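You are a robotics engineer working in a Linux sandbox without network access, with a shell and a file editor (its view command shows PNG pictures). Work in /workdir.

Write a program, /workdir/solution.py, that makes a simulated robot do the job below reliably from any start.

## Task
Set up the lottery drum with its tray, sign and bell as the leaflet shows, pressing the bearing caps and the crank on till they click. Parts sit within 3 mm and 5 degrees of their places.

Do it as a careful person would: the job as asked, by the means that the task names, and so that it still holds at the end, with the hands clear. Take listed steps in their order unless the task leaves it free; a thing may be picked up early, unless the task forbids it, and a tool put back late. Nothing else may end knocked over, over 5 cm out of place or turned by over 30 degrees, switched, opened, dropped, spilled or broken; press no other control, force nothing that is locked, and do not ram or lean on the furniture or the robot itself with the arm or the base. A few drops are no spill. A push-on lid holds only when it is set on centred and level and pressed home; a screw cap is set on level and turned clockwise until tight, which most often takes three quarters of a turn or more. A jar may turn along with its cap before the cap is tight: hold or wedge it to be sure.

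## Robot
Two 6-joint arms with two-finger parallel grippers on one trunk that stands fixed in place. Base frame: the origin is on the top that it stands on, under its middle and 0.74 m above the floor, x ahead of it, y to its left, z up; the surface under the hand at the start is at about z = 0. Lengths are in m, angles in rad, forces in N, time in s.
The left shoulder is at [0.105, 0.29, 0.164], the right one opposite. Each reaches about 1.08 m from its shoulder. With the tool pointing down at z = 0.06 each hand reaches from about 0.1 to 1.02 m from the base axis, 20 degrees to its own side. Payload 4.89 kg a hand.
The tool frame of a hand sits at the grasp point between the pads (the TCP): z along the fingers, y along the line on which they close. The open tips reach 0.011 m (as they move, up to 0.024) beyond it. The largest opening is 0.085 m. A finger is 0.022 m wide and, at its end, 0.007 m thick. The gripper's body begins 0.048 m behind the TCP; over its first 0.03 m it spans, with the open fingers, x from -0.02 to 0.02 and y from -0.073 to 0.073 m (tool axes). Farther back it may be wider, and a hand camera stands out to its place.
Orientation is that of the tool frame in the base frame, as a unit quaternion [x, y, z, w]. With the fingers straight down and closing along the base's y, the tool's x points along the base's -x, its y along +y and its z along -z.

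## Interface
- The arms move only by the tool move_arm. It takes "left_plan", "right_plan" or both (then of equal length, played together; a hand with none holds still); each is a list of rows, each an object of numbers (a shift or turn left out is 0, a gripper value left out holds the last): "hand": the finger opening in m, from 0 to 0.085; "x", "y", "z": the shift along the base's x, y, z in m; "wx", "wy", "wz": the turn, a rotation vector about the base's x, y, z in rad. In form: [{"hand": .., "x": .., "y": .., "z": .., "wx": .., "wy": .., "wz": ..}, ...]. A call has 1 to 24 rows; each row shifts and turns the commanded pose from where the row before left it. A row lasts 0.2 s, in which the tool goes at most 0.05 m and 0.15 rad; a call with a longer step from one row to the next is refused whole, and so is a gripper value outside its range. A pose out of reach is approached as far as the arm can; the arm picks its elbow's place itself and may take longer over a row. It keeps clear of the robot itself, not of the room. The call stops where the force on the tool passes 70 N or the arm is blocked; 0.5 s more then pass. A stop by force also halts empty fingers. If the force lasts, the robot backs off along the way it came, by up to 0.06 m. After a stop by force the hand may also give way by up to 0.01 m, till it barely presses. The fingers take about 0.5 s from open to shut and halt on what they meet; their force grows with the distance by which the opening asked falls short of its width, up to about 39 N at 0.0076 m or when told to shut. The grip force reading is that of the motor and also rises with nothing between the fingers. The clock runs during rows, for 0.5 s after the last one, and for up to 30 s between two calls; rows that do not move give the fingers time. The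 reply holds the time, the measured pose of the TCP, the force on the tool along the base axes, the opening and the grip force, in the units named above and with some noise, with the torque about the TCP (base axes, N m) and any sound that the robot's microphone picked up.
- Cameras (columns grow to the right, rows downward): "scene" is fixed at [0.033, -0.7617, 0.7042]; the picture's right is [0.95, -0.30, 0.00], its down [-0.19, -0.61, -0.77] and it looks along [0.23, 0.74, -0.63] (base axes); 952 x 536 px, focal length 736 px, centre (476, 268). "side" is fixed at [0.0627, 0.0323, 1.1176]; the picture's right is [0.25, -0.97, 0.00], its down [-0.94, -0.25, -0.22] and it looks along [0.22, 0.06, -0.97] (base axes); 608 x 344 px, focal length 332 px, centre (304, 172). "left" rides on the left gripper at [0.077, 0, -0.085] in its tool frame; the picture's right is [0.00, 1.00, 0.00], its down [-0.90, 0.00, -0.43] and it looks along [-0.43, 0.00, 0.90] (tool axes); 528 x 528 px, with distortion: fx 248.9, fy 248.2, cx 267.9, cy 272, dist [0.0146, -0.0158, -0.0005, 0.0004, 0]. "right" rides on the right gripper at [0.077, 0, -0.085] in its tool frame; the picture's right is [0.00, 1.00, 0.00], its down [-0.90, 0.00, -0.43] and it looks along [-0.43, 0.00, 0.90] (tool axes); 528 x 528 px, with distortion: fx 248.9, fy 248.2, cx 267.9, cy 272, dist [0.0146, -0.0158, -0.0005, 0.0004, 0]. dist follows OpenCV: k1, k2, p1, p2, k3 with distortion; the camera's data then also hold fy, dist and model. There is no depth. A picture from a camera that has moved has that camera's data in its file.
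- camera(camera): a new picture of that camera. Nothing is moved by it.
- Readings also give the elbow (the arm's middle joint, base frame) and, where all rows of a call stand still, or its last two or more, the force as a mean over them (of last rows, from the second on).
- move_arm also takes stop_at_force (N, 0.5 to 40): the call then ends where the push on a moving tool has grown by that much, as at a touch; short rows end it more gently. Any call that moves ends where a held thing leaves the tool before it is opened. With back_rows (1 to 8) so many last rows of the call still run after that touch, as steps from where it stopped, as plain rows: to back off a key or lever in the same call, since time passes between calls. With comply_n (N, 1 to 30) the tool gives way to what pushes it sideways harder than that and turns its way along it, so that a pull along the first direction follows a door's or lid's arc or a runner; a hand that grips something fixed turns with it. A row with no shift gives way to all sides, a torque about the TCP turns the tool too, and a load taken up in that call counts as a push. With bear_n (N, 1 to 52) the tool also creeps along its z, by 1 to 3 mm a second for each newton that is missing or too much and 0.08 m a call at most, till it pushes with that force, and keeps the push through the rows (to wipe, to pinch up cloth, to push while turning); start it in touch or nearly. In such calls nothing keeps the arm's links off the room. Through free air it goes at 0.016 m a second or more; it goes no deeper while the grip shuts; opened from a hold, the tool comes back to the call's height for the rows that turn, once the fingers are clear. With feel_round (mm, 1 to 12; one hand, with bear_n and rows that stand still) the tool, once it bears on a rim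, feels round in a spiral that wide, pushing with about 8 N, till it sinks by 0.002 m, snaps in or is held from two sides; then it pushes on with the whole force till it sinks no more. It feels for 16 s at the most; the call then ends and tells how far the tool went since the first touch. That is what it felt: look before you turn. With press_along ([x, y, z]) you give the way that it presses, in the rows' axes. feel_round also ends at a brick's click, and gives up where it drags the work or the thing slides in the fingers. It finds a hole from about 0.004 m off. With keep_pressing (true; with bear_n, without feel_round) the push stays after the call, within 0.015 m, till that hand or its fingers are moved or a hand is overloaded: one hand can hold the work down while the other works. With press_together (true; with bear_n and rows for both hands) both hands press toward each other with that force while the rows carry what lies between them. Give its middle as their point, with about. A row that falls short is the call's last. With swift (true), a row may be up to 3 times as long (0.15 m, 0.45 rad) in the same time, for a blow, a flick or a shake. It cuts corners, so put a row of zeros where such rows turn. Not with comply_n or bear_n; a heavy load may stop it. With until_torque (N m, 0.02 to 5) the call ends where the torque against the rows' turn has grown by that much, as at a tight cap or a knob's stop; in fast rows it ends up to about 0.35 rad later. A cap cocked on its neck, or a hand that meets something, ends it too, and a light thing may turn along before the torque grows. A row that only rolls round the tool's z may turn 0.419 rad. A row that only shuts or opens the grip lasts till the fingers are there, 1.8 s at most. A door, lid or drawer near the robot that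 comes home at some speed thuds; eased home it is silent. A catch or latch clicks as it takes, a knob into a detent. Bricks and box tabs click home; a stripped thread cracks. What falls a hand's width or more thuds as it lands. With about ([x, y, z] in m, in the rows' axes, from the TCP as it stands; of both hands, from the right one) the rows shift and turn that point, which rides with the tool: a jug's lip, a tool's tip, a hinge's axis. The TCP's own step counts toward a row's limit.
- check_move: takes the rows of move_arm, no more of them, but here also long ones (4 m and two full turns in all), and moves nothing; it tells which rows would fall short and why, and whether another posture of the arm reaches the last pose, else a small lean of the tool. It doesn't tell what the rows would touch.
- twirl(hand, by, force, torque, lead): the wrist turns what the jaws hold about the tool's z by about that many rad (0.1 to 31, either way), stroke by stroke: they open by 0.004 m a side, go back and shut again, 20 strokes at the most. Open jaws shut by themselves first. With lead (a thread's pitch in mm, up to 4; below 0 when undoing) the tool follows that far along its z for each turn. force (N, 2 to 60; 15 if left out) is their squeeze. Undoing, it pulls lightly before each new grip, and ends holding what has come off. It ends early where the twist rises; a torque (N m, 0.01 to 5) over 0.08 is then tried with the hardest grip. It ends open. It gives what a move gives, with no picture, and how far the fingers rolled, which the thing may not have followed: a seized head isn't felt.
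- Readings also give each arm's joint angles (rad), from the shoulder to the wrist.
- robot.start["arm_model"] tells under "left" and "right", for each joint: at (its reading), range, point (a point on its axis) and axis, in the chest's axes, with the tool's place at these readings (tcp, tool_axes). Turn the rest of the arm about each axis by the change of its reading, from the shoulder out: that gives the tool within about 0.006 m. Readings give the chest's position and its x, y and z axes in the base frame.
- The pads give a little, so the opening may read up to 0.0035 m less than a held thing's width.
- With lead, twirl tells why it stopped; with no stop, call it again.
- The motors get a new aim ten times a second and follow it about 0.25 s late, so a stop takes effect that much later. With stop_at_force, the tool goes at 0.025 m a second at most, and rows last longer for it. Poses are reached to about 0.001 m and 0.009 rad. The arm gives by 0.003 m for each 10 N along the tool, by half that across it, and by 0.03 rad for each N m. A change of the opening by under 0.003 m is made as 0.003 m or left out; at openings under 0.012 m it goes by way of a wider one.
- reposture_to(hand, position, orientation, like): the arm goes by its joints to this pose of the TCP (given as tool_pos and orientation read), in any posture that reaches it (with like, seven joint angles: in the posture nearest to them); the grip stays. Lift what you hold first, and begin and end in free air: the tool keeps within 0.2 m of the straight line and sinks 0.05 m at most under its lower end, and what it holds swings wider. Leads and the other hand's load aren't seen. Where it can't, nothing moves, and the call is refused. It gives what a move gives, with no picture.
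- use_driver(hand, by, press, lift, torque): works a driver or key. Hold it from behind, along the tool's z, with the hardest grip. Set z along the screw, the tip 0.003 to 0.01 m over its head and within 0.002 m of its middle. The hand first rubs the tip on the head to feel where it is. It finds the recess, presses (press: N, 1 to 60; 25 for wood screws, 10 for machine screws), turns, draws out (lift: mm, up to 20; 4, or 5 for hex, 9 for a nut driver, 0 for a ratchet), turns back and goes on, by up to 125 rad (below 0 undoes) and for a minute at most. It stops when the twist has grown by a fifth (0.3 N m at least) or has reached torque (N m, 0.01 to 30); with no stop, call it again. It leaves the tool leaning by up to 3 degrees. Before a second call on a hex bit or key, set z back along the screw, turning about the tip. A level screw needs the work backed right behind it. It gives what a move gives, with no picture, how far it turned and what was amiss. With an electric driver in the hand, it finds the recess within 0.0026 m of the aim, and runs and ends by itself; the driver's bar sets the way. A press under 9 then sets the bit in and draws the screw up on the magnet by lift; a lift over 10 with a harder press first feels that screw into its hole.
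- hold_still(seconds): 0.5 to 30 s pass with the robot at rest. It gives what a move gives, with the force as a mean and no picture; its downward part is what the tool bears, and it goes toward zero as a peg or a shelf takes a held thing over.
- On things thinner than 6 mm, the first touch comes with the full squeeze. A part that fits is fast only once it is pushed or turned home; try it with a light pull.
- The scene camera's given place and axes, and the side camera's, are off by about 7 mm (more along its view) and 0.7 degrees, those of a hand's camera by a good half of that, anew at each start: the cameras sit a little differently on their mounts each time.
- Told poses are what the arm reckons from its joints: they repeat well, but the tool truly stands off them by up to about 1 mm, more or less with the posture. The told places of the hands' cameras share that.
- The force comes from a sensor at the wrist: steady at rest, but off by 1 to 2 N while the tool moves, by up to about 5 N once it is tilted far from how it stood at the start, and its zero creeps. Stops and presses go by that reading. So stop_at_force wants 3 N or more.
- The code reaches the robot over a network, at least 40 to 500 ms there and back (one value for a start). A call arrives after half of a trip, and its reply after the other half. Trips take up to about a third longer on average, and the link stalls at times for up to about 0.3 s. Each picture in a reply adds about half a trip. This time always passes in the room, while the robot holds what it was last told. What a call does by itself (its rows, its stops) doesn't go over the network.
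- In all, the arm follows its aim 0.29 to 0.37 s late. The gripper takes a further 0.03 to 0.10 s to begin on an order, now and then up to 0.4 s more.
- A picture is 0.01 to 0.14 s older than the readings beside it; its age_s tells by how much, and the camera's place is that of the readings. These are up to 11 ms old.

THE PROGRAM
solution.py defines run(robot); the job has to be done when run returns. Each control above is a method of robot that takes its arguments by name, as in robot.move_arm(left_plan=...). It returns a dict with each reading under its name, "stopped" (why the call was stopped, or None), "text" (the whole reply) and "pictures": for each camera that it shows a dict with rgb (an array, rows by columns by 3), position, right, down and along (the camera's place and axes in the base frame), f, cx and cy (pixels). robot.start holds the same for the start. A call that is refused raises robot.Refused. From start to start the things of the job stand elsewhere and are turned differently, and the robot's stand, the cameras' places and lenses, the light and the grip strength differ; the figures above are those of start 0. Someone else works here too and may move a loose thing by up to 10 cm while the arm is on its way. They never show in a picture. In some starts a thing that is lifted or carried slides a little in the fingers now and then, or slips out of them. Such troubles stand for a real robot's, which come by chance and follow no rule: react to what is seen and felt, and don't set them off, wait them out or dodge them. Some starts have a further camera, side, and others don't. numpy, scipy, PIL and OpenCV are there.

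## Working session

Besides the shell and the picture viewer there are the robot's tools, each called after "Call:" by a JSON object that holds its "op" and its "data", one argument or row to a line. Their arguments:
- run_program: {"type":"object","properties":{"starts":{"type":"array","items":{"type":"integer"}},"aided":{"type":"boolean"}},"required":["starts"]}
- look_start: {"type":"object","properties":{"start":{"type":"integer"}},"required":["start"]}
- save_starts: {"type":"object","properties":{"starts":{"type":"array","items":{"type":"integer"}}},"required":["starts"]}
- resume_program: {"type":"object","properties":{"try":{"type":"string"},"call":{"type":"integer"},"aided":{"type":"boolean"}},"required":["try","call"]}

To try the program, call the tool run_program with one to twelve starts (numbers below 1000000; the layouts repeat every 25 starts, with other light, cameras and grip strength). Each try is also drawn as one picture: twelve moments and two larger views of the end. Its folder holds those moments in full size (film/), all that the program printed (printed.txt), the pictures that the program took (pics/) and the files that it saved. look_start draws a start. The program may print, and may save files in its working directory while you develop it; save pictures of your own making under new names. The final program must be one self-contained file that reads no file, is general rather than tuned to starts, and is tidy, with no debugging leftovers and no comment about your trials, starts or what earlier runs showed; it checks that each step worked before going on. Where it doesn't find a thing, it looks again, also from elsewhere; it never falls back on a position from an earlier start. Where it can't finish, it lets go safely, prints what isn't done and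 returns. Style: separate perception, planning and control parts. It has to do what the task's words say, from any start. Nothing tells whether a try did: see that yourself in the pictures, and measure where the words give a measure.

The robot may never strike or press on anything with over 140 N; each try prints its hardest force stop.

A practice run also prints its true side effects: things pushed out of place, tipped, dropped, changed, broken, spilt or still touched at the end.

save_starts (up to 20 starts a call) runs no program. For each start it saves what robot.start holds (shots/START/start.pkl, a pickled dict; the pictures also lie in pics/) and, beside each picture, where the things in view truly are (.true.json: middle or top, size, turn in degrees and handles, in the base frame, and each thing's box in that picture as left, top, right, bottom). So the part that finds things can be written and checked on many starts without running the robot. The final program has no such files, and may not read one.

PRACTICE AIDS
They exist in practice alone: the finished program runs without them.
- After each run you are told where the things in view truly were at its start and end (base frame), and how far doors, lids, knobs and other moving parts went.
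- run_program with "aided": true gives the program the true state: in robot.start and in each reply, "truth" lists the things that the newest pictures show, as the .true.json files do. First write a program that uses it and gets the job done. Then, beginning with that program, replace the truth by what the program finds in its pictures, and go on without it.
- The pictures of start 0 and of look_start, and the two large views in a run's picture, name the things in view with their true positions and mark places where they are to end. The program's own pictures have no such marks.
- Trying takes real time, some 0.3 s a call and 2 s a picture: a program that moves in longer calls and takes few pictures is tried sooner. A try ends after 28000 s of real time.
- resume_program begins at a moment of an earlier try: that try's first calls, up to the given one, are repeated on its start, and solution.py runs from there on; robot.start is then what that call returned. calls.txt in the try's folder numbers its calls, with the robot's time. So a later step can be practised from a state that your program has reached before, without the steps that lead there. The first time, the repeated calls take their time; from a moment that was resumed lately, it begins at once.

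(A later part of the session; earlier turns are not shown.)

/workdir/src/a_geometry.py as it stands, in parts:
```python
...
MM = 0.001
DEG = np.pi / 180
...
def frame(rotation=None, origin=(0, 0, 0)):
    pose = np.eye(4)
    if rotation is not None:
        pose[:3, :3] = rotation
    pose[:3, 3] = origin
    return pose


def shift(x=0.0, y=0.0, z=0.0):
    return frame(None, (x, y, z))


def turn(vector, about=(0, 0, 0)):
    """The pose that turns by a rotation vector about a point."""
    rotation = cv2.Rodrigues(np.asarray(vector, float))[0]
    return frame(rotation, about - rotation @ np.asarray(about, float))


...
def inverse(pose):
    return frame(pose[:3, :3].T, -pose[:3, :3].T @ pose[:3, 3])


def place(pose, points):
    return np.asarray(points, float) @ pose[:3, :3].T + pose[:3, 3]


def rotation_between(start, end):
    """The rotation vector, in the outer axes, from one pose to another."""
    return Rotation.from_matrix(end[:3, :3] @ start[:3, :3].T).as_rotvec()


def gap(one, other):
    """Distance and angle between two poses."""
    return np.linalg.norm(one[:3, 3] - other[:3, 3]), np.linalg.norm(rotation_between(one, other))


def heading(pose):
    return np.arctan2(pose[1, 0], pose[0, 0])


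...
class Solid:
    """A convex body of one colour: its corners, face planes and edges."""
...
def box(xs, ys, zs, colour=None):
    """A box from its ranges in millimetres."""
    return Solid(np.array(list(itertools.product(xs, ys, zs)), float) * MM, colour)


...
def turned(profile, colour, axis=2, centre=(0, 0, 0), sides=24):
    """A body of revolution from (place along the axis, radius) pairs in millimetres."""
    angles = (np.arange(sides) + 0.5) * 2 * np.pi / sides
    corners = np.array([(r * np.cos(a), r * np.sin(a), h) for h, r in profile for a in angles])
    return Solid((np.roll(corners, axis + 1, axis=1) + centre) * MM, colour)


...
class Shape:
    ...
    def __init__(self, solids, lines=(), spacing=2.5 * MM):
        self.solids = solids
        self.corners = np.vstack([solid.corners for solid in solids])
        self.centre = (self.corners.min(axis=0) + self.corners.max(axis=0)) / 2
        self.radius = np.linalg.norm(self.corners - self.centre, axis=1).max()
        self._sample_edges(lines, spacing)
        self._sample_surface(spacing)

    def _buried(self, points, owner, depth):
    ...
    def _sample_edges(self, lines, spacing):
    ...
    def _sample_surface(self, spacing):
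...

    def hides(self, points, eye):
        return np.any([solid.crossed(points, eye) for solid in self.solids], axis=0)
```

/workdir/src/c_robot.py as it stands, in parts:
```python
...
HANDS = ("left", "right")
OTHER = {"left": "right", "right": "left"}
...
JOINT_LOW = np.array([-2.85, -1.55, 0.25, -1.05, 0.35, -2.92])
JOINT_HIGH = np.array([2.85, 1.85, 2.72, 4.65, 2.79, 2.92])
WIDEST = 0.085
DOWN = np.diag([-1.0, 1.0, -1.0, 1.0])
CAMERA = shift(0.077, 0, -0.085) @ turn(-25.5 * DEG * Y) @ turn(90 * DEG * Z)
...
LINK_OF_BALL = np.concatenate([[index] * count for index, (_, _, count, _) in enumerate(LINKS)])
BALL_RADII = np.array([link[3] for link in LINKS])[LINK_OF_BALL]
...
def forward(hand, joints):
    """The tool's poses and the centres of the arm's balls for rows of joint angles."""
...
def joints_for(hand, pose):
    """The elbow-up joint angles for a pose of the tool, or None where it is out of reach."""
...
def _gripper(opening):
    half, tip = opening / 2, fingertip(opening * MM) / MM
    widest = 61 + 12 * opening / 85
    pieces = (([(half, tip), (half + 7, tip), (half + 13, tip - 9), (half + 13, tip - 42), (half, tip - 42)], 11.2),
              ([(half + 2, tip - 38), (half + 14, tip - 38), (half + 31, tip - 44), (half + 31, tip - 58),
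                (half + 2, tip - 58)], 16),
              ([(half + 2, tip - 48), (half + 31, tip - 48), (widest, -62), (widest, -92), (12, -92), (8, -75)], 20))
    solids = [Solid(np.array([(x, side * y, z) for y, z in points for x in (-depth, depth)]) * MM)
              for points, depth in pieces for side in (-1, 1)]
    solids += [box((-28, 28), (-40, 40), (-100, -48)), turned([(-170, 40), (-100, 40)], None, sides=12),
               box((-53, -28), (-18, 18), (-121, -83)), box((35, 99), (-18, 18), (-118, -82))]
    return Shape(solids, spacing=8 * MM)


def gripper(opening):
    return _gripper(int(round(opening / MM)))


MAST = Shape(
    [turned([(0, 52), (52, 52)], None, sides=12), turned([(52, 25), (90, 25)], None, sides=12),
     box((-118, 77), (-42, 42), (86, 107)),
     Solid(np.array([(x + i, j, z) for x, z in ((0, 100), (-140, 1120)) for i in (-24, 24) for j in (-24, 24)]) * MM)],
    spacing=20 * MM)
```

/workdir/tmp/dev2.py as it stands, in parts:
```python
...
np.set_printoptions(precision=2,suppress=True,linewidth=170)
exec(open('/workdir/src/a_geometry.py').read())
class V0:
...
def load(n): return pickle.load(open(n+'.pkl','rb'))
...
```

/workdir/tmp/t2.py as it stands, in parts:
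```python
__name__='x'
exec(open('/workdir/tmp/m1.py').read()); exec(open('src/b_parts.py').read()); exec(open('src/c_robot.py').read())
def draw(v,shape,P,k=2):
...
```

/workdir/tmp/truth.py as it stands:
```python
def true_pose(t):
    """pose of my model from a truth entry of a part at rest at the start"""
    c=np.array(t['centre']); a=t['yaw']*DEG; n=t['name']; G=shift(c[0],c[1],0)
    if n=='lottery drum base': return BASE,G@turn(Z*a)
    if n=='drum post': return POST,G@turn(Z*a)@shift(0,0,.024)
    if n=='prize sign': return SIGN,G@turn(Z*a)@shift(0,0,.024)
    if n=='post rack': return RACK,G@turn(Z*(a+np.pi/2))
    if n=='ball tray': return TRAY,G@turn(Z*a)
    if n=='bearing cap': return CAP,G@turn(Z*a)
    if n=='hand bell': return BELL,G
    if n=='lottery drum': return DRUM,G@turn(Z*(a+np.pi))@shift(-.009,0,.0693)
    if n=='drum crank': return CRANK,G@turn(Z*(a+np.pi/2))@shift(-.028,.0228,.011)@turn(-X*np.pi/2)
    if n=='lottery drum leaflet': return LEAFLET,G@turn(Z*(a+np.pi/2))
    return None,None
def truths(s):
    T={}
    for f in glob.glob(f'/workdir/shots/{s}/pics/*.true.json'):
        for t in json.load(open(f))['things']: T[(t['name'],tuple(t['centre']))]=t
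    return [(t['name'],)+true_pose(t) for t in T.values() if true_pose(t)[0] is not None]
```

View /workdir/tmp/a.png

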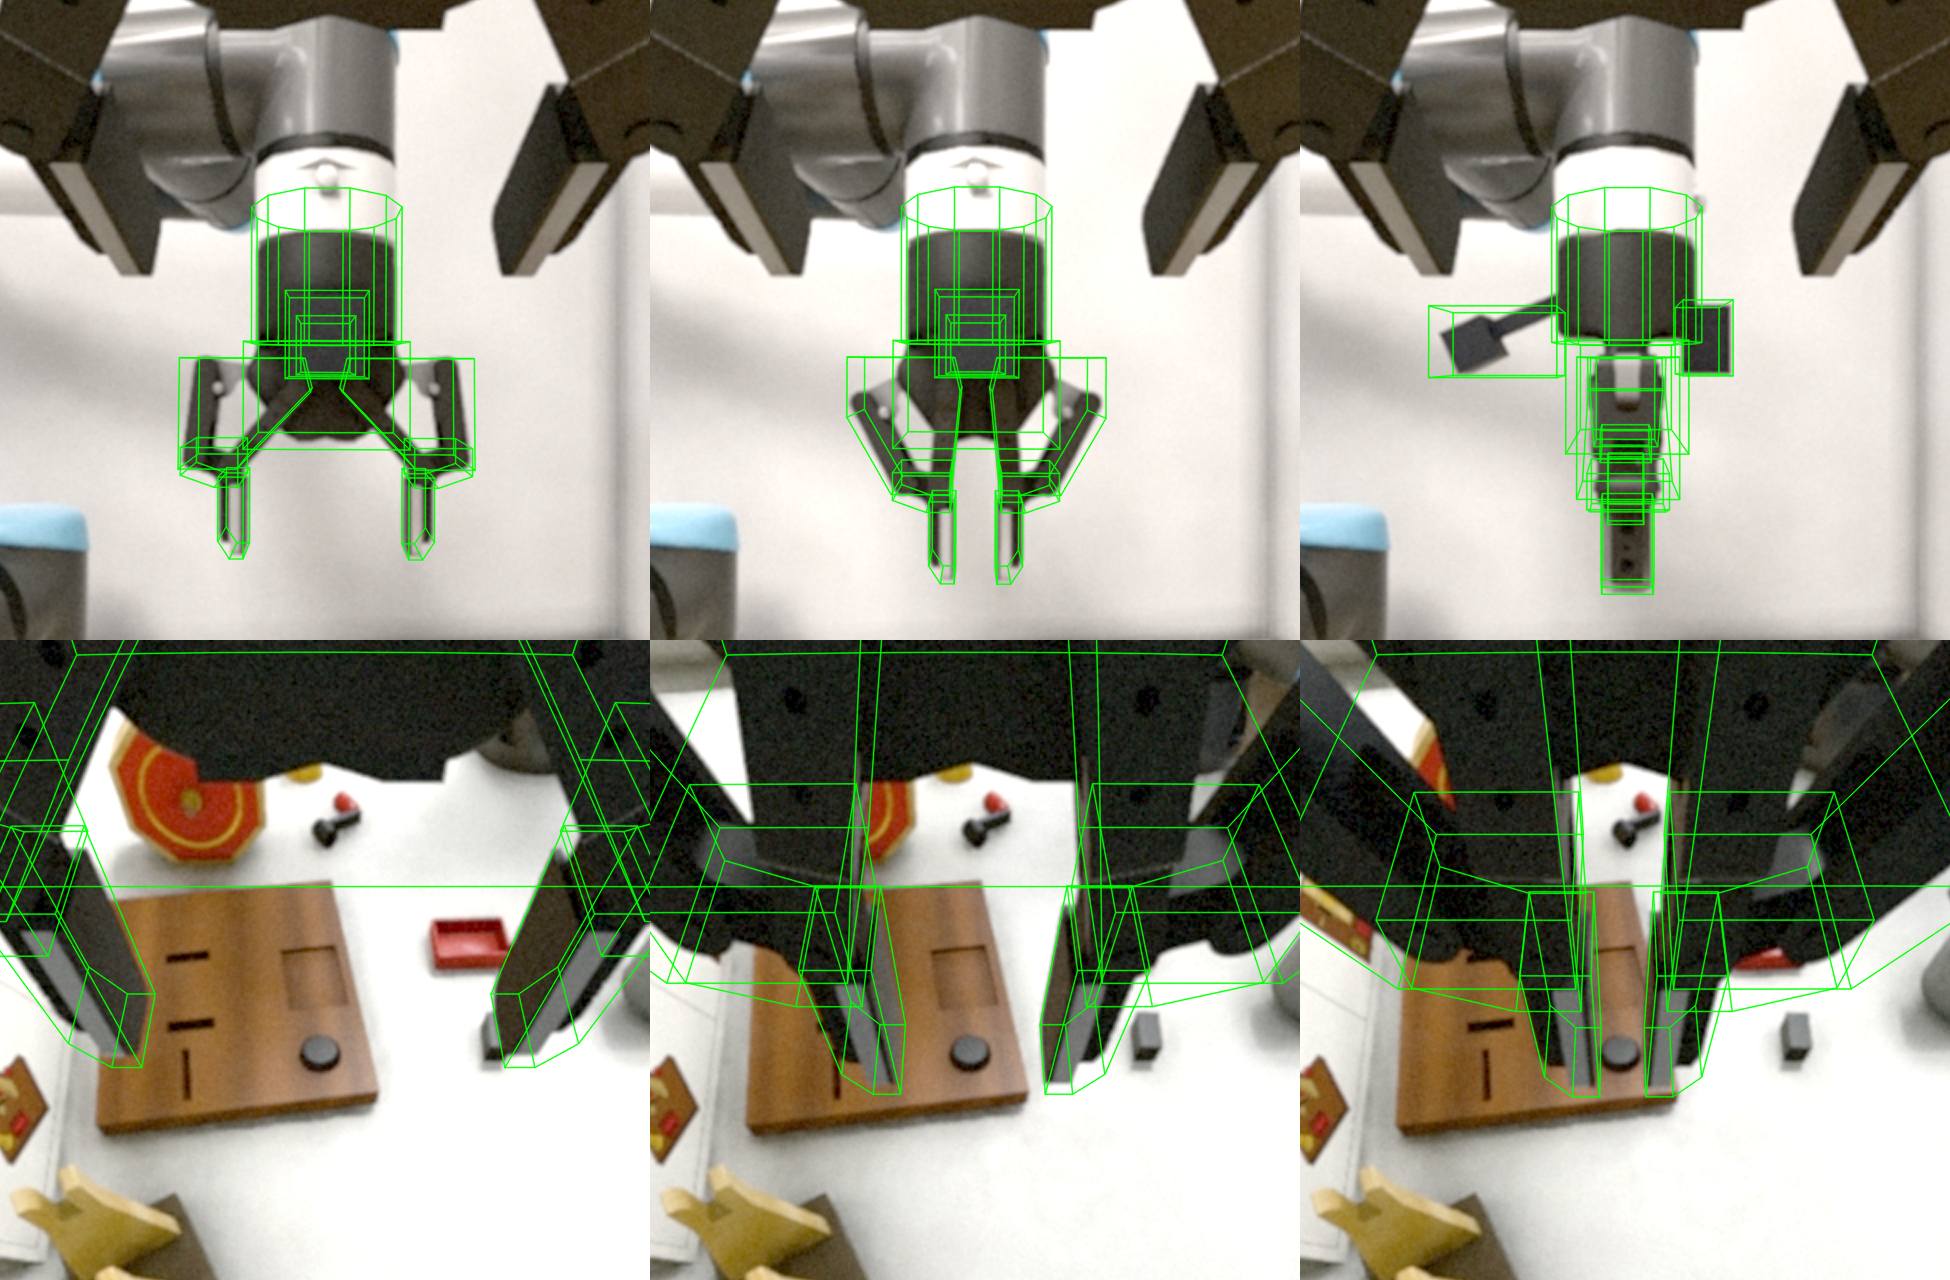

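```bash
cd /workdir && python - <<'EOF'
s=open('src/c_robot.py').read()
s=s.replace('''    solids += [box((-28, 28), (-40, 40), (-100, -48)), turned([(-170, 40), (-100, 40)], None, sides=12),
               box((-53, -28), (-18, 18), (-121, -83)), box((35, 99), (-18, 18), (-118, -82))]''','''    palm = [(i * x, j * y, z) for x, y, z in ((15, 26, -48), (21, 42, -72), (26, 42, -100)) for i in (-1, 1) for j in (-1, 1)]
    solids += [Solid(np.array(palm) * MM), turned([(-170, 40), (-98, 40)], None, sides=12),
               box((-53, -28), (-18, 18), (-121, -83)), box((35, 99), (-18, 18), (-122, -86))]''')
open('src/c_robot.py','w').write(s)
s=open('src/a_geometry.py').read()
s=s.replace('''        self.centre = (self.corners.min(axis=0) + self.corners.max(axis=0)) / 2
        self.radius = np.linalg.norm(self.corners - self.centre, axis=1).max()
        self._sample_edges(lines, spacing)
        self._sample_surface(spacing)
''','''        self.low, self.high = self.corners.min(axis=0), self.corners.max(axis=0)
        self.centre = (self.low + self.high) / 2
        self.radius = np.linalg.norm(self.corners - self.centre, axis=1).max()
        self._sample_edges(lines, spacing)
        self._sample_surface(spacing)
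        points = np.vstack([self.corners, self.edge_points, self.skin])
        self.probes = points[np.unique(np.round(points / (6 * MM)), axis=0, return_index=True)[1]]
''')
s=s.replace('''    def hides(self, points, eye):''','''    def within(self, points, reach):
        """Which points lie within reach of the bounding box."""
        return np.all((points > self.low - reach) & (points < self.high + reach), axis=-1)

    def hides(self, points, eye):''')
open('src/a_geometry.py','w').write(s)
EOF
cat > src/e_planning.py <<'EOF'

# =============================================================================
# Planning
# =============================================================================

FAR = 0.04            # clearances are not measured beyond this
TRAVEL_MARGIN = 0.02  # kept on the way from one place to another
WORK_MARGIN = 1.2 * MM
ARM_PADDING = 0.008


class Space:
    """What one arm has to stay clear of: table, walls, things, the other arm and itself."""

    def __init__(self, hand, walls, bodies, other_joints):
        self.hand = hand
        self.planes = np.array([(0, 0, 1, 0)] + list(walls), float)
        self.bodies = [(shape, inverse(pose)) for shape, pose in bodies]
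        self.other_balls = forward(OTHER[hand], other_joints)[1][0]

    def clearance(self, joints, opening, load=None):
        """The least room around arm, gripper and load, for each row of joint angles."""
        tools, balls = forward(self.hand, joints)
        probes = gripper(opening).probes
        if load is not None:
            probes = np.vstack([probes, place(load[1], load[0].probes)])
        points = np.einsum("nij,mj->nmi", tools[:, :3, :3], probes) + tools[:, None, :3, 3]
        middle = probes.mean(axis=0)
        middles, spread = tools[:, :3, :3] @ middle + tools[:, :3, 3], np.linalg.norm(probes - middle, axis=1).max()
        moving = LINK_OF_BALL >= 3
        links, radii = balls[:, moving], BALL_RADII[moving] + ARM_PADDING

        room = np.minimum((points @ self.planes[:, :3].T + self.planes[:, 3]).min(axis=(1, 2)), FAR)
        room = np.minimum(room, ((links @ self.planes[:, :3].T + self.planes[:, 3]).min(axis=2) - radii).min(axis=1))
        for shape, into in self.bodies:
            rows = np.flatnonzero(shape.within(place(into, middles), spread + FAR))
            local = place(into, points[rows])
            near = shape.within(local, FAR)
            np.minimum.at(room, rows[near.nonzero()[0]], shape.distance(local[near]))
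            local = place(into, links)
            near = shape.within(local, radii.max() + FAR)
            np.minimum.at(room, near.nonzero()[0], shape.distance(local[near]) - radii[near.nonzero()[1]])

        own = np.isin(LINK_OF_BALL, (0, 1, 2, 3, 5))
        others = np.broadcast_to(self.other_balls, (len(tools),) + self.other_balls.shape)
        centres, sizes = np.concatenate([others, balls[:, own]], axis=1), np.r_[BALL_RADII, BALL_RADII[own]] + ARM_PADDING
        rows, picks = np.nonzero(np.linalg.norm(centres - middles[:, None], axis=2) < sizes + spread + FAR)
        np.minimum.at(room, rows, np.linalg.norm(points[rows] - centres[rows, picks, None], axis=2).min(axis=1) - sizes[picks])
        apart = np.linalg.norm(links[:, :, None] - self.other_balls, axis=3) - radii[:, None] - BALL_RADII - ARM_PADDING
        wrist, trunk = LINK_OF_BALL >= 6, LINK_OF_BALL <= 3
        folded = (np.linalg.norm(balls[:, wrist, None] - balls[:, None, trunk], axis=3)
                  - BALL_RADII[wrist, None] - BALL_RADII[trunk])
        return np.min([room, apart.min(axis=(1, 2)), folded.min(axis=(1, 2))], axis=0)

    def room_along(self, poses, opening, load=None):
        """The least clearance over some poses of the tool; negative where one is out of reach."""
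        path = reach_all(self.hand, poses)
        return -1.0 if path is None else self.clearance(path, opening, load).min()


def between(start, end, step=0.01):
    """Evenly spaced poses on the straight way from one pose to another, both included."""
    way, spin = end[:3, 3] - start[:3, 3], rotation_between(start, end)
    count = max(1, int(np.ceil(max(np.linalg.norm(way), 0.15 * np.linalg.norm(spin)) / step - 1e-6)))
    return [shift(*way * share) @ turn(spin * share, start[:3, 3]) @ start for share in np.linspace(0, 1, count + 1)]


def reach_all(hand, poses):
    """Joint angles for a run of poses, or None unless the arm can go through them without a flip."""
    path = [joints_for(hand, pose) for pose in poses]
    if any(joints is None for joints in path) or np.abs(np.diff(path, axis=0)).max(initial=0) > 1.0:
        return None
    return np.array(path)


def _sweep(start, end):
    travel = np.abs(end - start) @ (0.6, 0.6, 0.45, 0.3, 0.3, 0.1)
    return np.linspace(start, end, 2 + int(travel / 0.025))


def _rise(hand, joints, height):
    """The joint angles on the way straight up to a height, as far as the arm gets."""
    pose, path = forward(hand, joints)[0][0], [joints]
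    for up in np.arange(0.01, height - pose[2, 3] + 0.005, 0.01):
        joints = joints_for(hand, shift(z=up) @ pose)
        if joints is None or np.abs(joints - path[-1]).max() > 0.5:
            break
        path.append(joints)
    return np.array(path)


def plan_route(space, start, goal, opening, load=None, lowest=0.0):
    """A free way in joint angles: up, across and down.  Gives the way and its clearances, or None."""
    hand, random = space.hand, np.random.default_rng(0)
    ends = forward(hand, [start, goal])[0][:, 2, 3]
    snug = min(space.clearance([start, goal], opening, load).min() - 1.5 * MM, 5 * MM)
    lowest = max(lowest, ends.min())
    trials = [(height, 0, TRAVEL_MARGIN) for height in lowest + np.array([0, 0.03, 0.06, 0.1, 0.15, 0.22])]
    trials += [(lowest + random.uniform(0, 0.15), 1 + count // 60, TRAVEL_MARGIN if count < 40 else 0.4 * TRAVEL_MARGIN)
               for count in range(120)]
    for height, turns, margin in trials:
        up, down = _rise(hand, start, height), _rise(hand, goal, height)[::-1]
        stations = np.linspace(up[-1], down[0], turns + 2)
        stations[1:-1] += random.normal(size=(turns, 6)) * (0.35, 0.25, 0.3, 0.3, 0.25, 0.6)
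        stations[1:-1] = np.clip(stations[1:-1], JOINT_LOW, JOINT_HIGH)
        room = space.clearance(stations, opening, load)
        if turns:
            margin = min(margin, room[0] - MM, room[-1] - MM)
        if room.min() < max(margin, snug):
            continue
        across = np.vstack([_sweep(a, b)[:-1] for a, b in zip(stations, stations[1:])])
        if forward(hand, across)[0][:, 2, 3].min() < min(lowest, *forward(hand, [up[-1], down[0]])[0][:, 2, 3]) - 0.03:
            continue
        path = np.vstack([up[:-1], across, down])
        room = space.clearance(path, opening, load)
        if room.min() >= snug and room[len(up) - 1:len(path) - len(down)].min() >= margin:
            return forward(hand, path)[0], room
    return None


def plan_park(space, away_from):
    """Joint angles that keep an idle arm high and as far as may be from a point."""
    options = np.array([(pan, lift, bend, lift + bend, np.pi / 2, 0.0) for pan in np.arange(-0.9, 0.5, 0.15)
                        for lift, bend in ((-0.45, 1.6), (-0.2, 1.45), (0.0, 1.25))])
    tools = forward(space.hand, options)[0][:, :3, 3]
    room = space.clearance(options, WIDEST)
    worth = np.linalg.norm(tools - away_from, axis=1) - 3 * np.maximum(np.abs(tools[:, 1]) - 0.5, 0) + 10 * room
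    return options[np.argmax(worth)]


def camera_on(point, distance, bearing, slant, low_in_picture=0.0):
    """The tool's pose whose camera sees a point from a distance, along a bearing and slanted from upright."""
    seen_at = np.arctan2(-CAMERA[0, 2], CAMERA[2, 2]) + low_in_picture
    tool = turn(bearing * Z) @ turn((seen_at - slant) * Y) @ DOWN
    eye = point - distance * (turn(bearing * Z) @ turn(-slant * Y))[:3, :3] @ -Z
    return shift(*eye - place(tool, CAMERA[:3, 3])) @ tool


def best_pose(space, poses, costs, now, opening, load=None):
    """Of some poses of the tool, the free one that costs least, counting the way there."""
    options = [(joints, pose, cost) for pose, cost in zip(poses, costs)
               for joints in [joints_for(space.hand, pose)] if joints is not None]
    if not options:
        return None
    joints = np.array([option[0] for option in options])
    room = space.clearance(joints, opening, load)
    total = np.array([option[2] for option in options]) + 0.15 * np.abs(joints - now).max(axis=1) + 2 * (1 - room / FAR)
    total[room < 0.6 * TRAVEL_MARGIN] = np.inf
    best = np.argmin(total)
    return (options[best][1], total[best]) if np.isfinite(total[best]) else None
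EOF
cat > src/f_control.py <<'EOF'

# =============================================================================
# Control
# =============================================================================

ROW_KEYS = ("x", "y", "z", "wx", "wy", "wz")
MOST_ROWS, LONGEST_ROW, WIDEST_TURN = 24, 0.045, 0.14


class Trouble(Exception):
    """A step has not gone as it should."""


class Arms:
    """Moves the arms and keeps their readings and the poses that they were last told."""

    def __init__(self, robot):
        self.robot = robot
        self.reading = robot.start
        self.aim = {hand: self.pose(hand) for hand in HANDS}
        self.clicks = 0

    def pose(self, hand):
        rotation = Rotation.from_quat(self.reading[hand + "_orientation"]).as_matrix()
        return frame(rotation, self.reading[hand + "_tool_pos"])

    def joints(self, hand):
        exact = joints_for(hand, self.pose(hand))
        told = np.delete(self.reading[hand + "_joint angles"], 2)
        return exact if exact is not None and np.abs(exact - told).max() < 0.05 else told

    def force(self, hand):
        return np.array(self.reading[hand + "_wrist_force"])

    def opening(self, hand):
        return float(np.clip(self.reading[hand + "_width"], 0, WIDEST))

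    def picture(self, hand):
        return self.robot.camera(camera=hand)["pictures"][hand]

    def play(self, plans, opening=None, **options):
        """Takes each hand through its list of poses, a row for each.  Tells why it stopped early, if it did."""
        rows = {}
        for hand, poses in plans.items():
            steps = [np.r_[b[:3, 3] - a[:3, 3], rotation_between(a, b)] for a, b in zip([self.aim[hand]] + poses, poses)]
            rows[hand] = [dict(zip(ROW_KEYS, map(float, step))) for step in steps]
            if opening is not None:
                rows[hand][0]["hand"] = float(opening)
        for first in range(0, max(map(len, rows.values())), MOST_ROWS):
            call = {hand + "_plan": rows[hand][first:first + MOST_ROWS] for hand in rows}
            self.reading = self.robot.move_arm(**call, **options)
            self.clicks += "click" in self.reading["text"]
            if self.reading["stopped"]:
                self.aim.update({hand: self.pose(hand) for hand in plans})
                return self.reading["stopped"]
        self.aim.update({hand: poses[-1] for hand, poses in plans.items()})
        return None

    def follow(self, hand, poses, rooms, opening=None):
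        """Goes along a planned way, the slower the less room there is."""
        picked, last = [], self.aim[hand]
        for index, pose in enumerate(poses):
            if index + 1 < len(poses):
                distance, angle = gap(last, poses[index + 1])
                share = np.clip(rooms[max(0, index - 2):index + 5].min() / FAR, 0.3, 1.0)
                if distance < share * LONGEST_ROW and angle < share * WIDEST_TURN:
                    continue
            picked += _rows_to(last, pose, LONGEST_ROW)
            last = pose
        self._arrive(hand, self.play({hand: picked}, opening))

    def straight(self, hand, target, step=0.02, opening=None):
        """Goes straight to a pose through free air."""
        self._arrive(hand, self.play({hand: _rows_to(self.aim[hand], target, step)}, opening))

    def _arrive(self, hand, stopped):
        distance, angle = gap(self.aim[hand], self.pose(hand))
        if distance > 1.5 * MM or angle > 0.7 * DEG:
            self.aim[hand] = self.pose(hand)
        if stopped or distance > 6 * MM or angle > 3 * DEG:
            raise Trouble(f"the {hand} hand did not get there ({stopped or 'it fell short'})")

    def feel(self, hand, target, force, step=0.004):
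        """Goes straight toward a pose until it is pushed back with a force.  Tells whether it was."""
        return bool(self.play({hand: _rows_to(self.aim[hand], target, step)}, stop_at_force=force))

    def set_fingers(self, hand, opening):
        self.play({hand: [self.aim[hand]] * 2}, opening)

    def rest(self, hand):
        self.play({hand: [self.aim[hand]] * 2})

    def settle(self, hand, target, point):
        """Nudges the hand until a point that it carries reads where a pose of the tool would have it."""
        for _ in range(4):
            error = place(target, point) - place(self.pose(hand), point)
            if np.linalg.norm(error) < 0.3 * MM:
                return
            self.play({hand: [shift(*error) @ self.aim[hand]] * 2})


def _rows_to(start, end, step):
    distance, angle = gap(start, end)
    count = max(1, int(np.ceil(max(distance / step, angle / min(WIDEST_TURN, 5 * step)))))
    way, spin = end[:3, 3] - start[:3, 3], rotation_between(start, end)
    return [shift(*way * share) @ turn(spin * share, start[:3, 3]) @ start for share in np.arange(1, count + 1) / count]
EOF
cat > tmp/collect.py <<'EOF'

import pickle
def run(robot):
    arms=Arms(robot); T={}; log=[]
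    def note(r):
        for t in r.get('truth') or []:
            if isinstance(t,dict) and 'centre' in t and true_pose(t)[0] is not None: T[(t['name'],tuple(np.round(t['centre'],2)))]=t
    note(robot.start)
    def snap(h,tag):
        r=robot.camera(camera=h); note(r)
        log.append(dict(tag=tag,hand=h,pic=r['pictures'][h],read={k:v for k,v in arms.reading.items() if k not in('pictures','truth','arm_model')}))
    def things(): return [(t['name'],)+true_pose(t) for t in T.values()]
    def space(h):
        L=[p for n,s,p in things() if 'leaflet' in n][0]
        walls=[np.r_[-L[:3,0],L[:3,0]@L[:3,3]+0.09],np.r_[-L[:3,1],L[:3,1]@L[:3,3]+0.58]]
        o=OTHER[h]
        return Space(h,walls,[(s,p) for n,s,p in things()]+[(MAST,np.eye(4)),(gripper(arms.opening(o)),arms.pose(o))],arms.joints(o))
    def goto(h,q,lowest=0.2):
        r=plan_route(space(h),arms.joints(h),q,WIDEST,lowest=lowest)
        if r is None: print('no route',h); return False
        arms.follow(h,*r); return True
    def go_best(h,poses,costs):
        b=best_pose(space(h),poses,costs,arms.joints(h),WIDEST)
        if b is None: print('no pose',h); return False
        return goto(h,joints_for(h,b[0]))
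    try:
        for h in HANDS: log.append(dict(tag='start',hand=h,pic=robot.start['pictures'][h],read={k:v for k,v in arms.reading.items() if k not in('pictures','truth','arm_model')}))
        arms.play({h:between(arms.aim[h],shift(z=0.45-arms.aim[h][2,3])@arms.aim[h],1)[1:] and [shift(z=(0.45-arms.aim[h][2,3])*k/6)@arms.aim[h] for k in range(1,7)] for h in HANDS})
        for h in HANDS: snap(h,'risen')
        goto('right',joints_for('right',shift(0.36,-0.12,0.42)@turn(-20*DEG*Y)@DOWN)); snap('right','ahead')
        B=[p for n,s,p in things() if 'base' in n][0]
        for h in('right','left'):
            goto(OTHER[h],plan_park(space(OTHER[h]),B[:3,3]))
            snap(OTHER[h],'park')
            y=0.3 if h=='left' else -0.2
            P=[shift(x,y+dy,0.42)@DOWN for x in(0.26,0.3,0.34,0.38) for dy in(-0.05,0,0.05)]
            if go_best(h,P,[5*np.linalg.norm(p[:2,3]-(0.28,y)) for p in P]): snap(h,'over')
            P=[shift(B[0,3]+dx,B[1,3]+dy,0.27)@DOWN for dx in(-0.04,0,0.04,0.08) for dy in(-0.04,0,0.04)]
            if go_best(h,P,[5*np.linalg.norm(p[:2,3]-B[:2,3]) for p in P]):
                q=arms.joints(h)
                for roll in(-1.9,0,1.9):
                    q[5]=roll
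                    if goto(h,q.copy()): snap(h,'cal')
            for n,s,p in things():
                if n in('lottery drum base','lottery drum leaflet','drum post','post rack'): continue
                if (p[1,3]>0.08)!=(h=='left'): continue
                top=place(p,s.corners)[:,2].max(); c=place(p,s.centre)
                P=[shift(c[0],c[1],top+0.06)@turn(Z*(heading(p)+a*np.pi/2))@DOWN for a in range(4)]
                if go_best(h,P,[0]*4): snap(h,n)
    except Trouble as e: print('TROUBLE',e)
    print(arms.reading['clock'])
    pickle.dump(dict(log=log,truth=list(T.values())),open('data.pkl','wb'))
EOF
cat > build.py <<'EOF'
import sys,glob
files=sys.argv[1:] or sorted(glob.glob('/workdir/src/*.py'))
open('/workdir/solution.py','w').write('\n'.join(open(f).read() for f in files))
EOF
sed '/^def truths/,$d' tmp/truth.py > tmp/truth0.py
python - <<'EOF'
import pickle
d=pickle.load(open('/workdir/runs/004_start0/base0.pkl','rb')); print(type(d['truth']),str(d['truth'])[:1500]); print(d['read']['text'])
EOF
```

```text
<class 'list'> [{'name': 'lottery drum base', 'centre': [0.409, 0.011, 0.016], 'size': [0.25, 0.22, 0.031], 'yaw': -82.0, 'tilt': 0, 'foot_top_z': [0.0, 0.031]}, {'name': 'drum post', 'centre': [0.43, 0.295, 0.074], 'size': [0.068, 0.012, 0.132], 'yaw': 29.0, 'tilt': 0, 'foot_top_z': [0.008, 0.14]}, {'name': 'drum post', 'centre': [0.456, 0.247, 0.074], 'size': [0.068, 0.012, 0.132], 'yaw': 29.0, 'tilt': 0, 'foot_top_z': [0.008, 0.14]}, {'name': 'lottery drum', 'centre': [0.452, -0.213, 0.069], 'size': [0.139, 0.139, 0.114], 'yaw': 92.0, 'tilt': 90, 'foot_top_z': [0.0, 0.139]}, {'name': 'ball tray', 'centre': [0.188, -0.053, 0.01], 'size': [0.07, 0.05, 0.02], 'yaw': 2.0, 'tilt': 0, 'foot_top_z': [0.0, 0.02]}, {'name': 'hand bell', 'centre': [0.348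, -0.351, 0.048], 'size': [0.049, 0.049, 0.096], 'yaw': -112.0, 'tilt': 0, 'foot_top_z': [0.0, 0.096]}, {'name': 'prize sign', 'centre': [0.403, 0.343, 0.06], 'size': [0.05, 0.006, 0.1], 'yaw': 29.0, 'tilt': 0, 'foot_top_z': [0.01, 0.11]}, {'name': 'bearing cap', 'centre': [0.179, 0.058, 0.011], 'size': [0.037, 0.019, 0.022], 'yaw': -93.0, 'tilt': 0, 'foot_top_z': [0.0, 0.022]}, {'name': 'bearing cap', 'centre': [0.268, 0.34, 0.011], 'size': [0.037, 0.019, 0.022], 'yaw': -128.0, 'tilt': 0, 'foot_top_z': [0.0, 0.022]}, {'name': 'drum crank', 'centre': [0.312, -0.241, 0.011], 'size': [0.068, 0.022, 0.056], 'yaw': -150.0, 'tilt': 90, 'foot_top_z': [0.0, 0.022]}, {'name': 'lottery drum leaflet', 'centre': [0.641, 0.052, 0.133], 'size': [0.42, 0.193, 0.
clock: 3.2
left_tool_pos: [0.5061, 0.432, 0.2669]
left_orientation: [0.0, 1.0, 0.0, 0.0]
left_wrist_force: [0.0, 0.1, -0.1]
left_moment: [-0.01, -0.01, -0.01]
left_width: 0.0851
left_gripper_force: 0.2
left_joint angles: [-0.332, -0.14, 0.0, 1.906, 1.766, 1.571, -0.332]
left_elbow: [0.0062, 0.394, 0.5848]
right_tool_pos: [0.4144, 0.0119, 0.174]
right_orientation: [-0.07, 0.988, -0.011, -0.137]
right_wrist_force: [0.0, 0.0, 0.2]
right_moment: [0.02, -0.01, 0.02]
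right_width: 0.0851
right_gripper_force: 0.0
right_joint angles: [0.59, 0.311, 0.0, 1.616, 1.677, 1.456, 0.433]
right_elbow: [0.1641, -0.342, 0.5691]
right joints allow a turn about the tool's z of: [2.618, -3.491]
chest position: [-0.0002, -0.0001, 0.1639]
chest axes: [[1.0, 0.0001, 0.0], [-0.0001, 1.0, 0.0], [0.0, 0.0, 1.0]]
```

```bash
cd /workdir && cat > tmp/mock.py <<'EOF'
import pickle,glob,json,time,sys
class Mock:
    class Refused(Exception): pass
    def __init__(s,n):
        s.start=pickle.load(open(f'/workdir/shots/{n}/start.pkl','rb'))
        T={}
        for f in glob.glob(f'/workdir/shots/{n}/pics/*.true.json'):
            for t in json.load(open(f))['things']: T[(t['name'],tuple(t['centre']))]=t
        s.start['truth']=list(T.values()); s.r=dict(s.start); s.calls=0
        s.P={h:frame(Rotation.from_quat(s.r[h+'_orientation']).as_matrix(),s.r[h+'_tool_pos']) for h in HANDS}
    def move_arm(s,left_plan=None,right_plan=None,**kw):
        s.r=dict(s.r); s.calls+=1
        for h,rows in(('left',left_plan),('right',right_plan)):
            if not rows: continue
            assert 1<=len(rows)<=24
            for r in rows:
                d=np.array([r.get(k,0) for k in('x','y','z')]); w=np.array([r.get(k,0) for k in('wx','wy','wz')])
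                assert np.linalg.norm(d)<=0.05 and np.linalg.norm(w)<=0.15
                s.P[h]=shift(*d)@turn(w,s.P[h][:3,3])@s.P[h]
                if 'hand' in r: s.r[h+'_width']=r['hand']
            q=joints_for(h,s.P[h])
            if q is None: print('MOCK: out of reach',h)
            else: s.r[h+'_joint angles']=list(np.insert(q,2,0))
            s.r[h+'_tool_pos']=list(s.P[h][:3,3]); s.r[h+'_orientation']=list(Rotation.from_matrix(s.P[h][:3,:3]).as_quat())
        s.r['clock']+=0.9+0.2*len(left_plan or right_plan)
        return s.r
    def camera(s,camera): return dict(pictures={camera:s.start['pictures'][camera]},truth=s.start['truth'])
EOF
python build.py src/a*.py src/b*.py src/c*.py src/e*.py src/f*.py tmp/truth0.py tmp/collect.py
cat > tmp/t3.py <<'EOF'
exec(open('/workdir/solution.py').read()); exec(open('/workdir/tmp/mock.py').read())
import os; os.chdir('/tmp')
for n in range(12):
    t=time.time(); m=Mock(n); run(m); print(n,m.calls,round(time.time()-t,1),[l['tag'][:9] for l in pickle.load(open('data.pkl','rb'))['log']][5:])
EOF
python tmp/t3.py
```

```text
69.10000000000001
0 21 0.6 ['park', 'over', 'cal', 'cal', 'cal', 'lottery d', 'ball tray', 'hand bell', 'bearing c', 'drum cran', 'park', 'over', 'cal', 'cal', 'cal', 'prize sig', 'bearing c']
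no pose left
no pose left
87.0
1 22 1.4 ['park', 'over', 'cal', 'cal', 'cal', 'lottery d', 'ball tray', 'hand bell', 'drum cran', 'park', 'over', 'cal', 'cal', 'cal', 'bearing c']
no pose left
no pose left
70.10000000000001
2 21 0.5 ['park', 'over', 'cal', 'cal', 'cal', 'lottery d', 'hand bell', 'drum cran', 'park', 'over', 'cal', 'cal', 'cal', 'prize sig', 'bearing c']
no pose right
no pose left
no pose left
no pose left
no pose left
68.10000000000001
3 19 0.4 ['park', 'over', 'cal', 'cal', 'cal', 'lottery d', 'drum cran', 'park', 'over', 'cal', 'cal', 'cal']
no pose right
no pose left
67.3
4 19 0.6 ['park', 'over', 'cal', 'cal', 'cal', 'lottery d', 'hand bell', 'bearing c', 'drum cran', 'park', 'over', 'cal', 'cal', 'cal', 'prize sig']
no pose left
74.2
5 22 0.5 ['park', 'over', 'cal', 'cal', 'cal', 'lottery d', 'hand bell', 'park', 'over', 'cal', 'cal', 'cal', 'ball tray', 'prize sig', 'bearing c', 'drum cran']
84.2
6 24 0.5 ['park', 'over', 'cal', 'cal', 'cal', 'lottery d', 'hand bell', 'drum cran', 'park', 'over', 'cal', 'cal', 'cal', 'ball tray', 'prize sig', 'bearing c', 'bearing c']
no pose right
no pose left
79.2
7 22 0.4 ['park', 'over', 'cal', 'cal', 'cal', 'lottery d', 'hand bell', 'drum cran', 'park', 'over', 'cal', 'cal', 'cal', 'prize sig', 'bearing c']
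no pose left
no pose left
no route left
68.3
8 21 1.9 ['park', 'over', 'cal', 'cal', 'cal', 'lottery d', 'hand bell', 'drum cran', 'park', 'over', 'cal', 'cal', 'cal', 'prize sig']
no pose right
no pose right
no route left
80.60000000000002
9 22 2.0 ['park', 'over', 'cal', 'cal', 'cal', 'lottery d', 'park', 'over', 'cal', 'cal', 'cal', 'ball tray', 'prize sig', 'bearing c']
no pose left
no pose left
no pose left
no pose left
no pose left
78.0
10 20 1.3 ['park', 'over', 'cal', 'cal', 'cal', 'lottery d', 'hand bell', 'drum cran', 'park', 'cal', 'cal', 'cal']
no pose right
no route left
66.60000000000001
11 20 1.4 ['park', 'over', 'cal', 'cal', 'cal', 'lottery d', 'drum cran', 'park', 'over', 'cal', 'cal', 'cal', 'ball tray', 'prize sig', 'bearing c']
```

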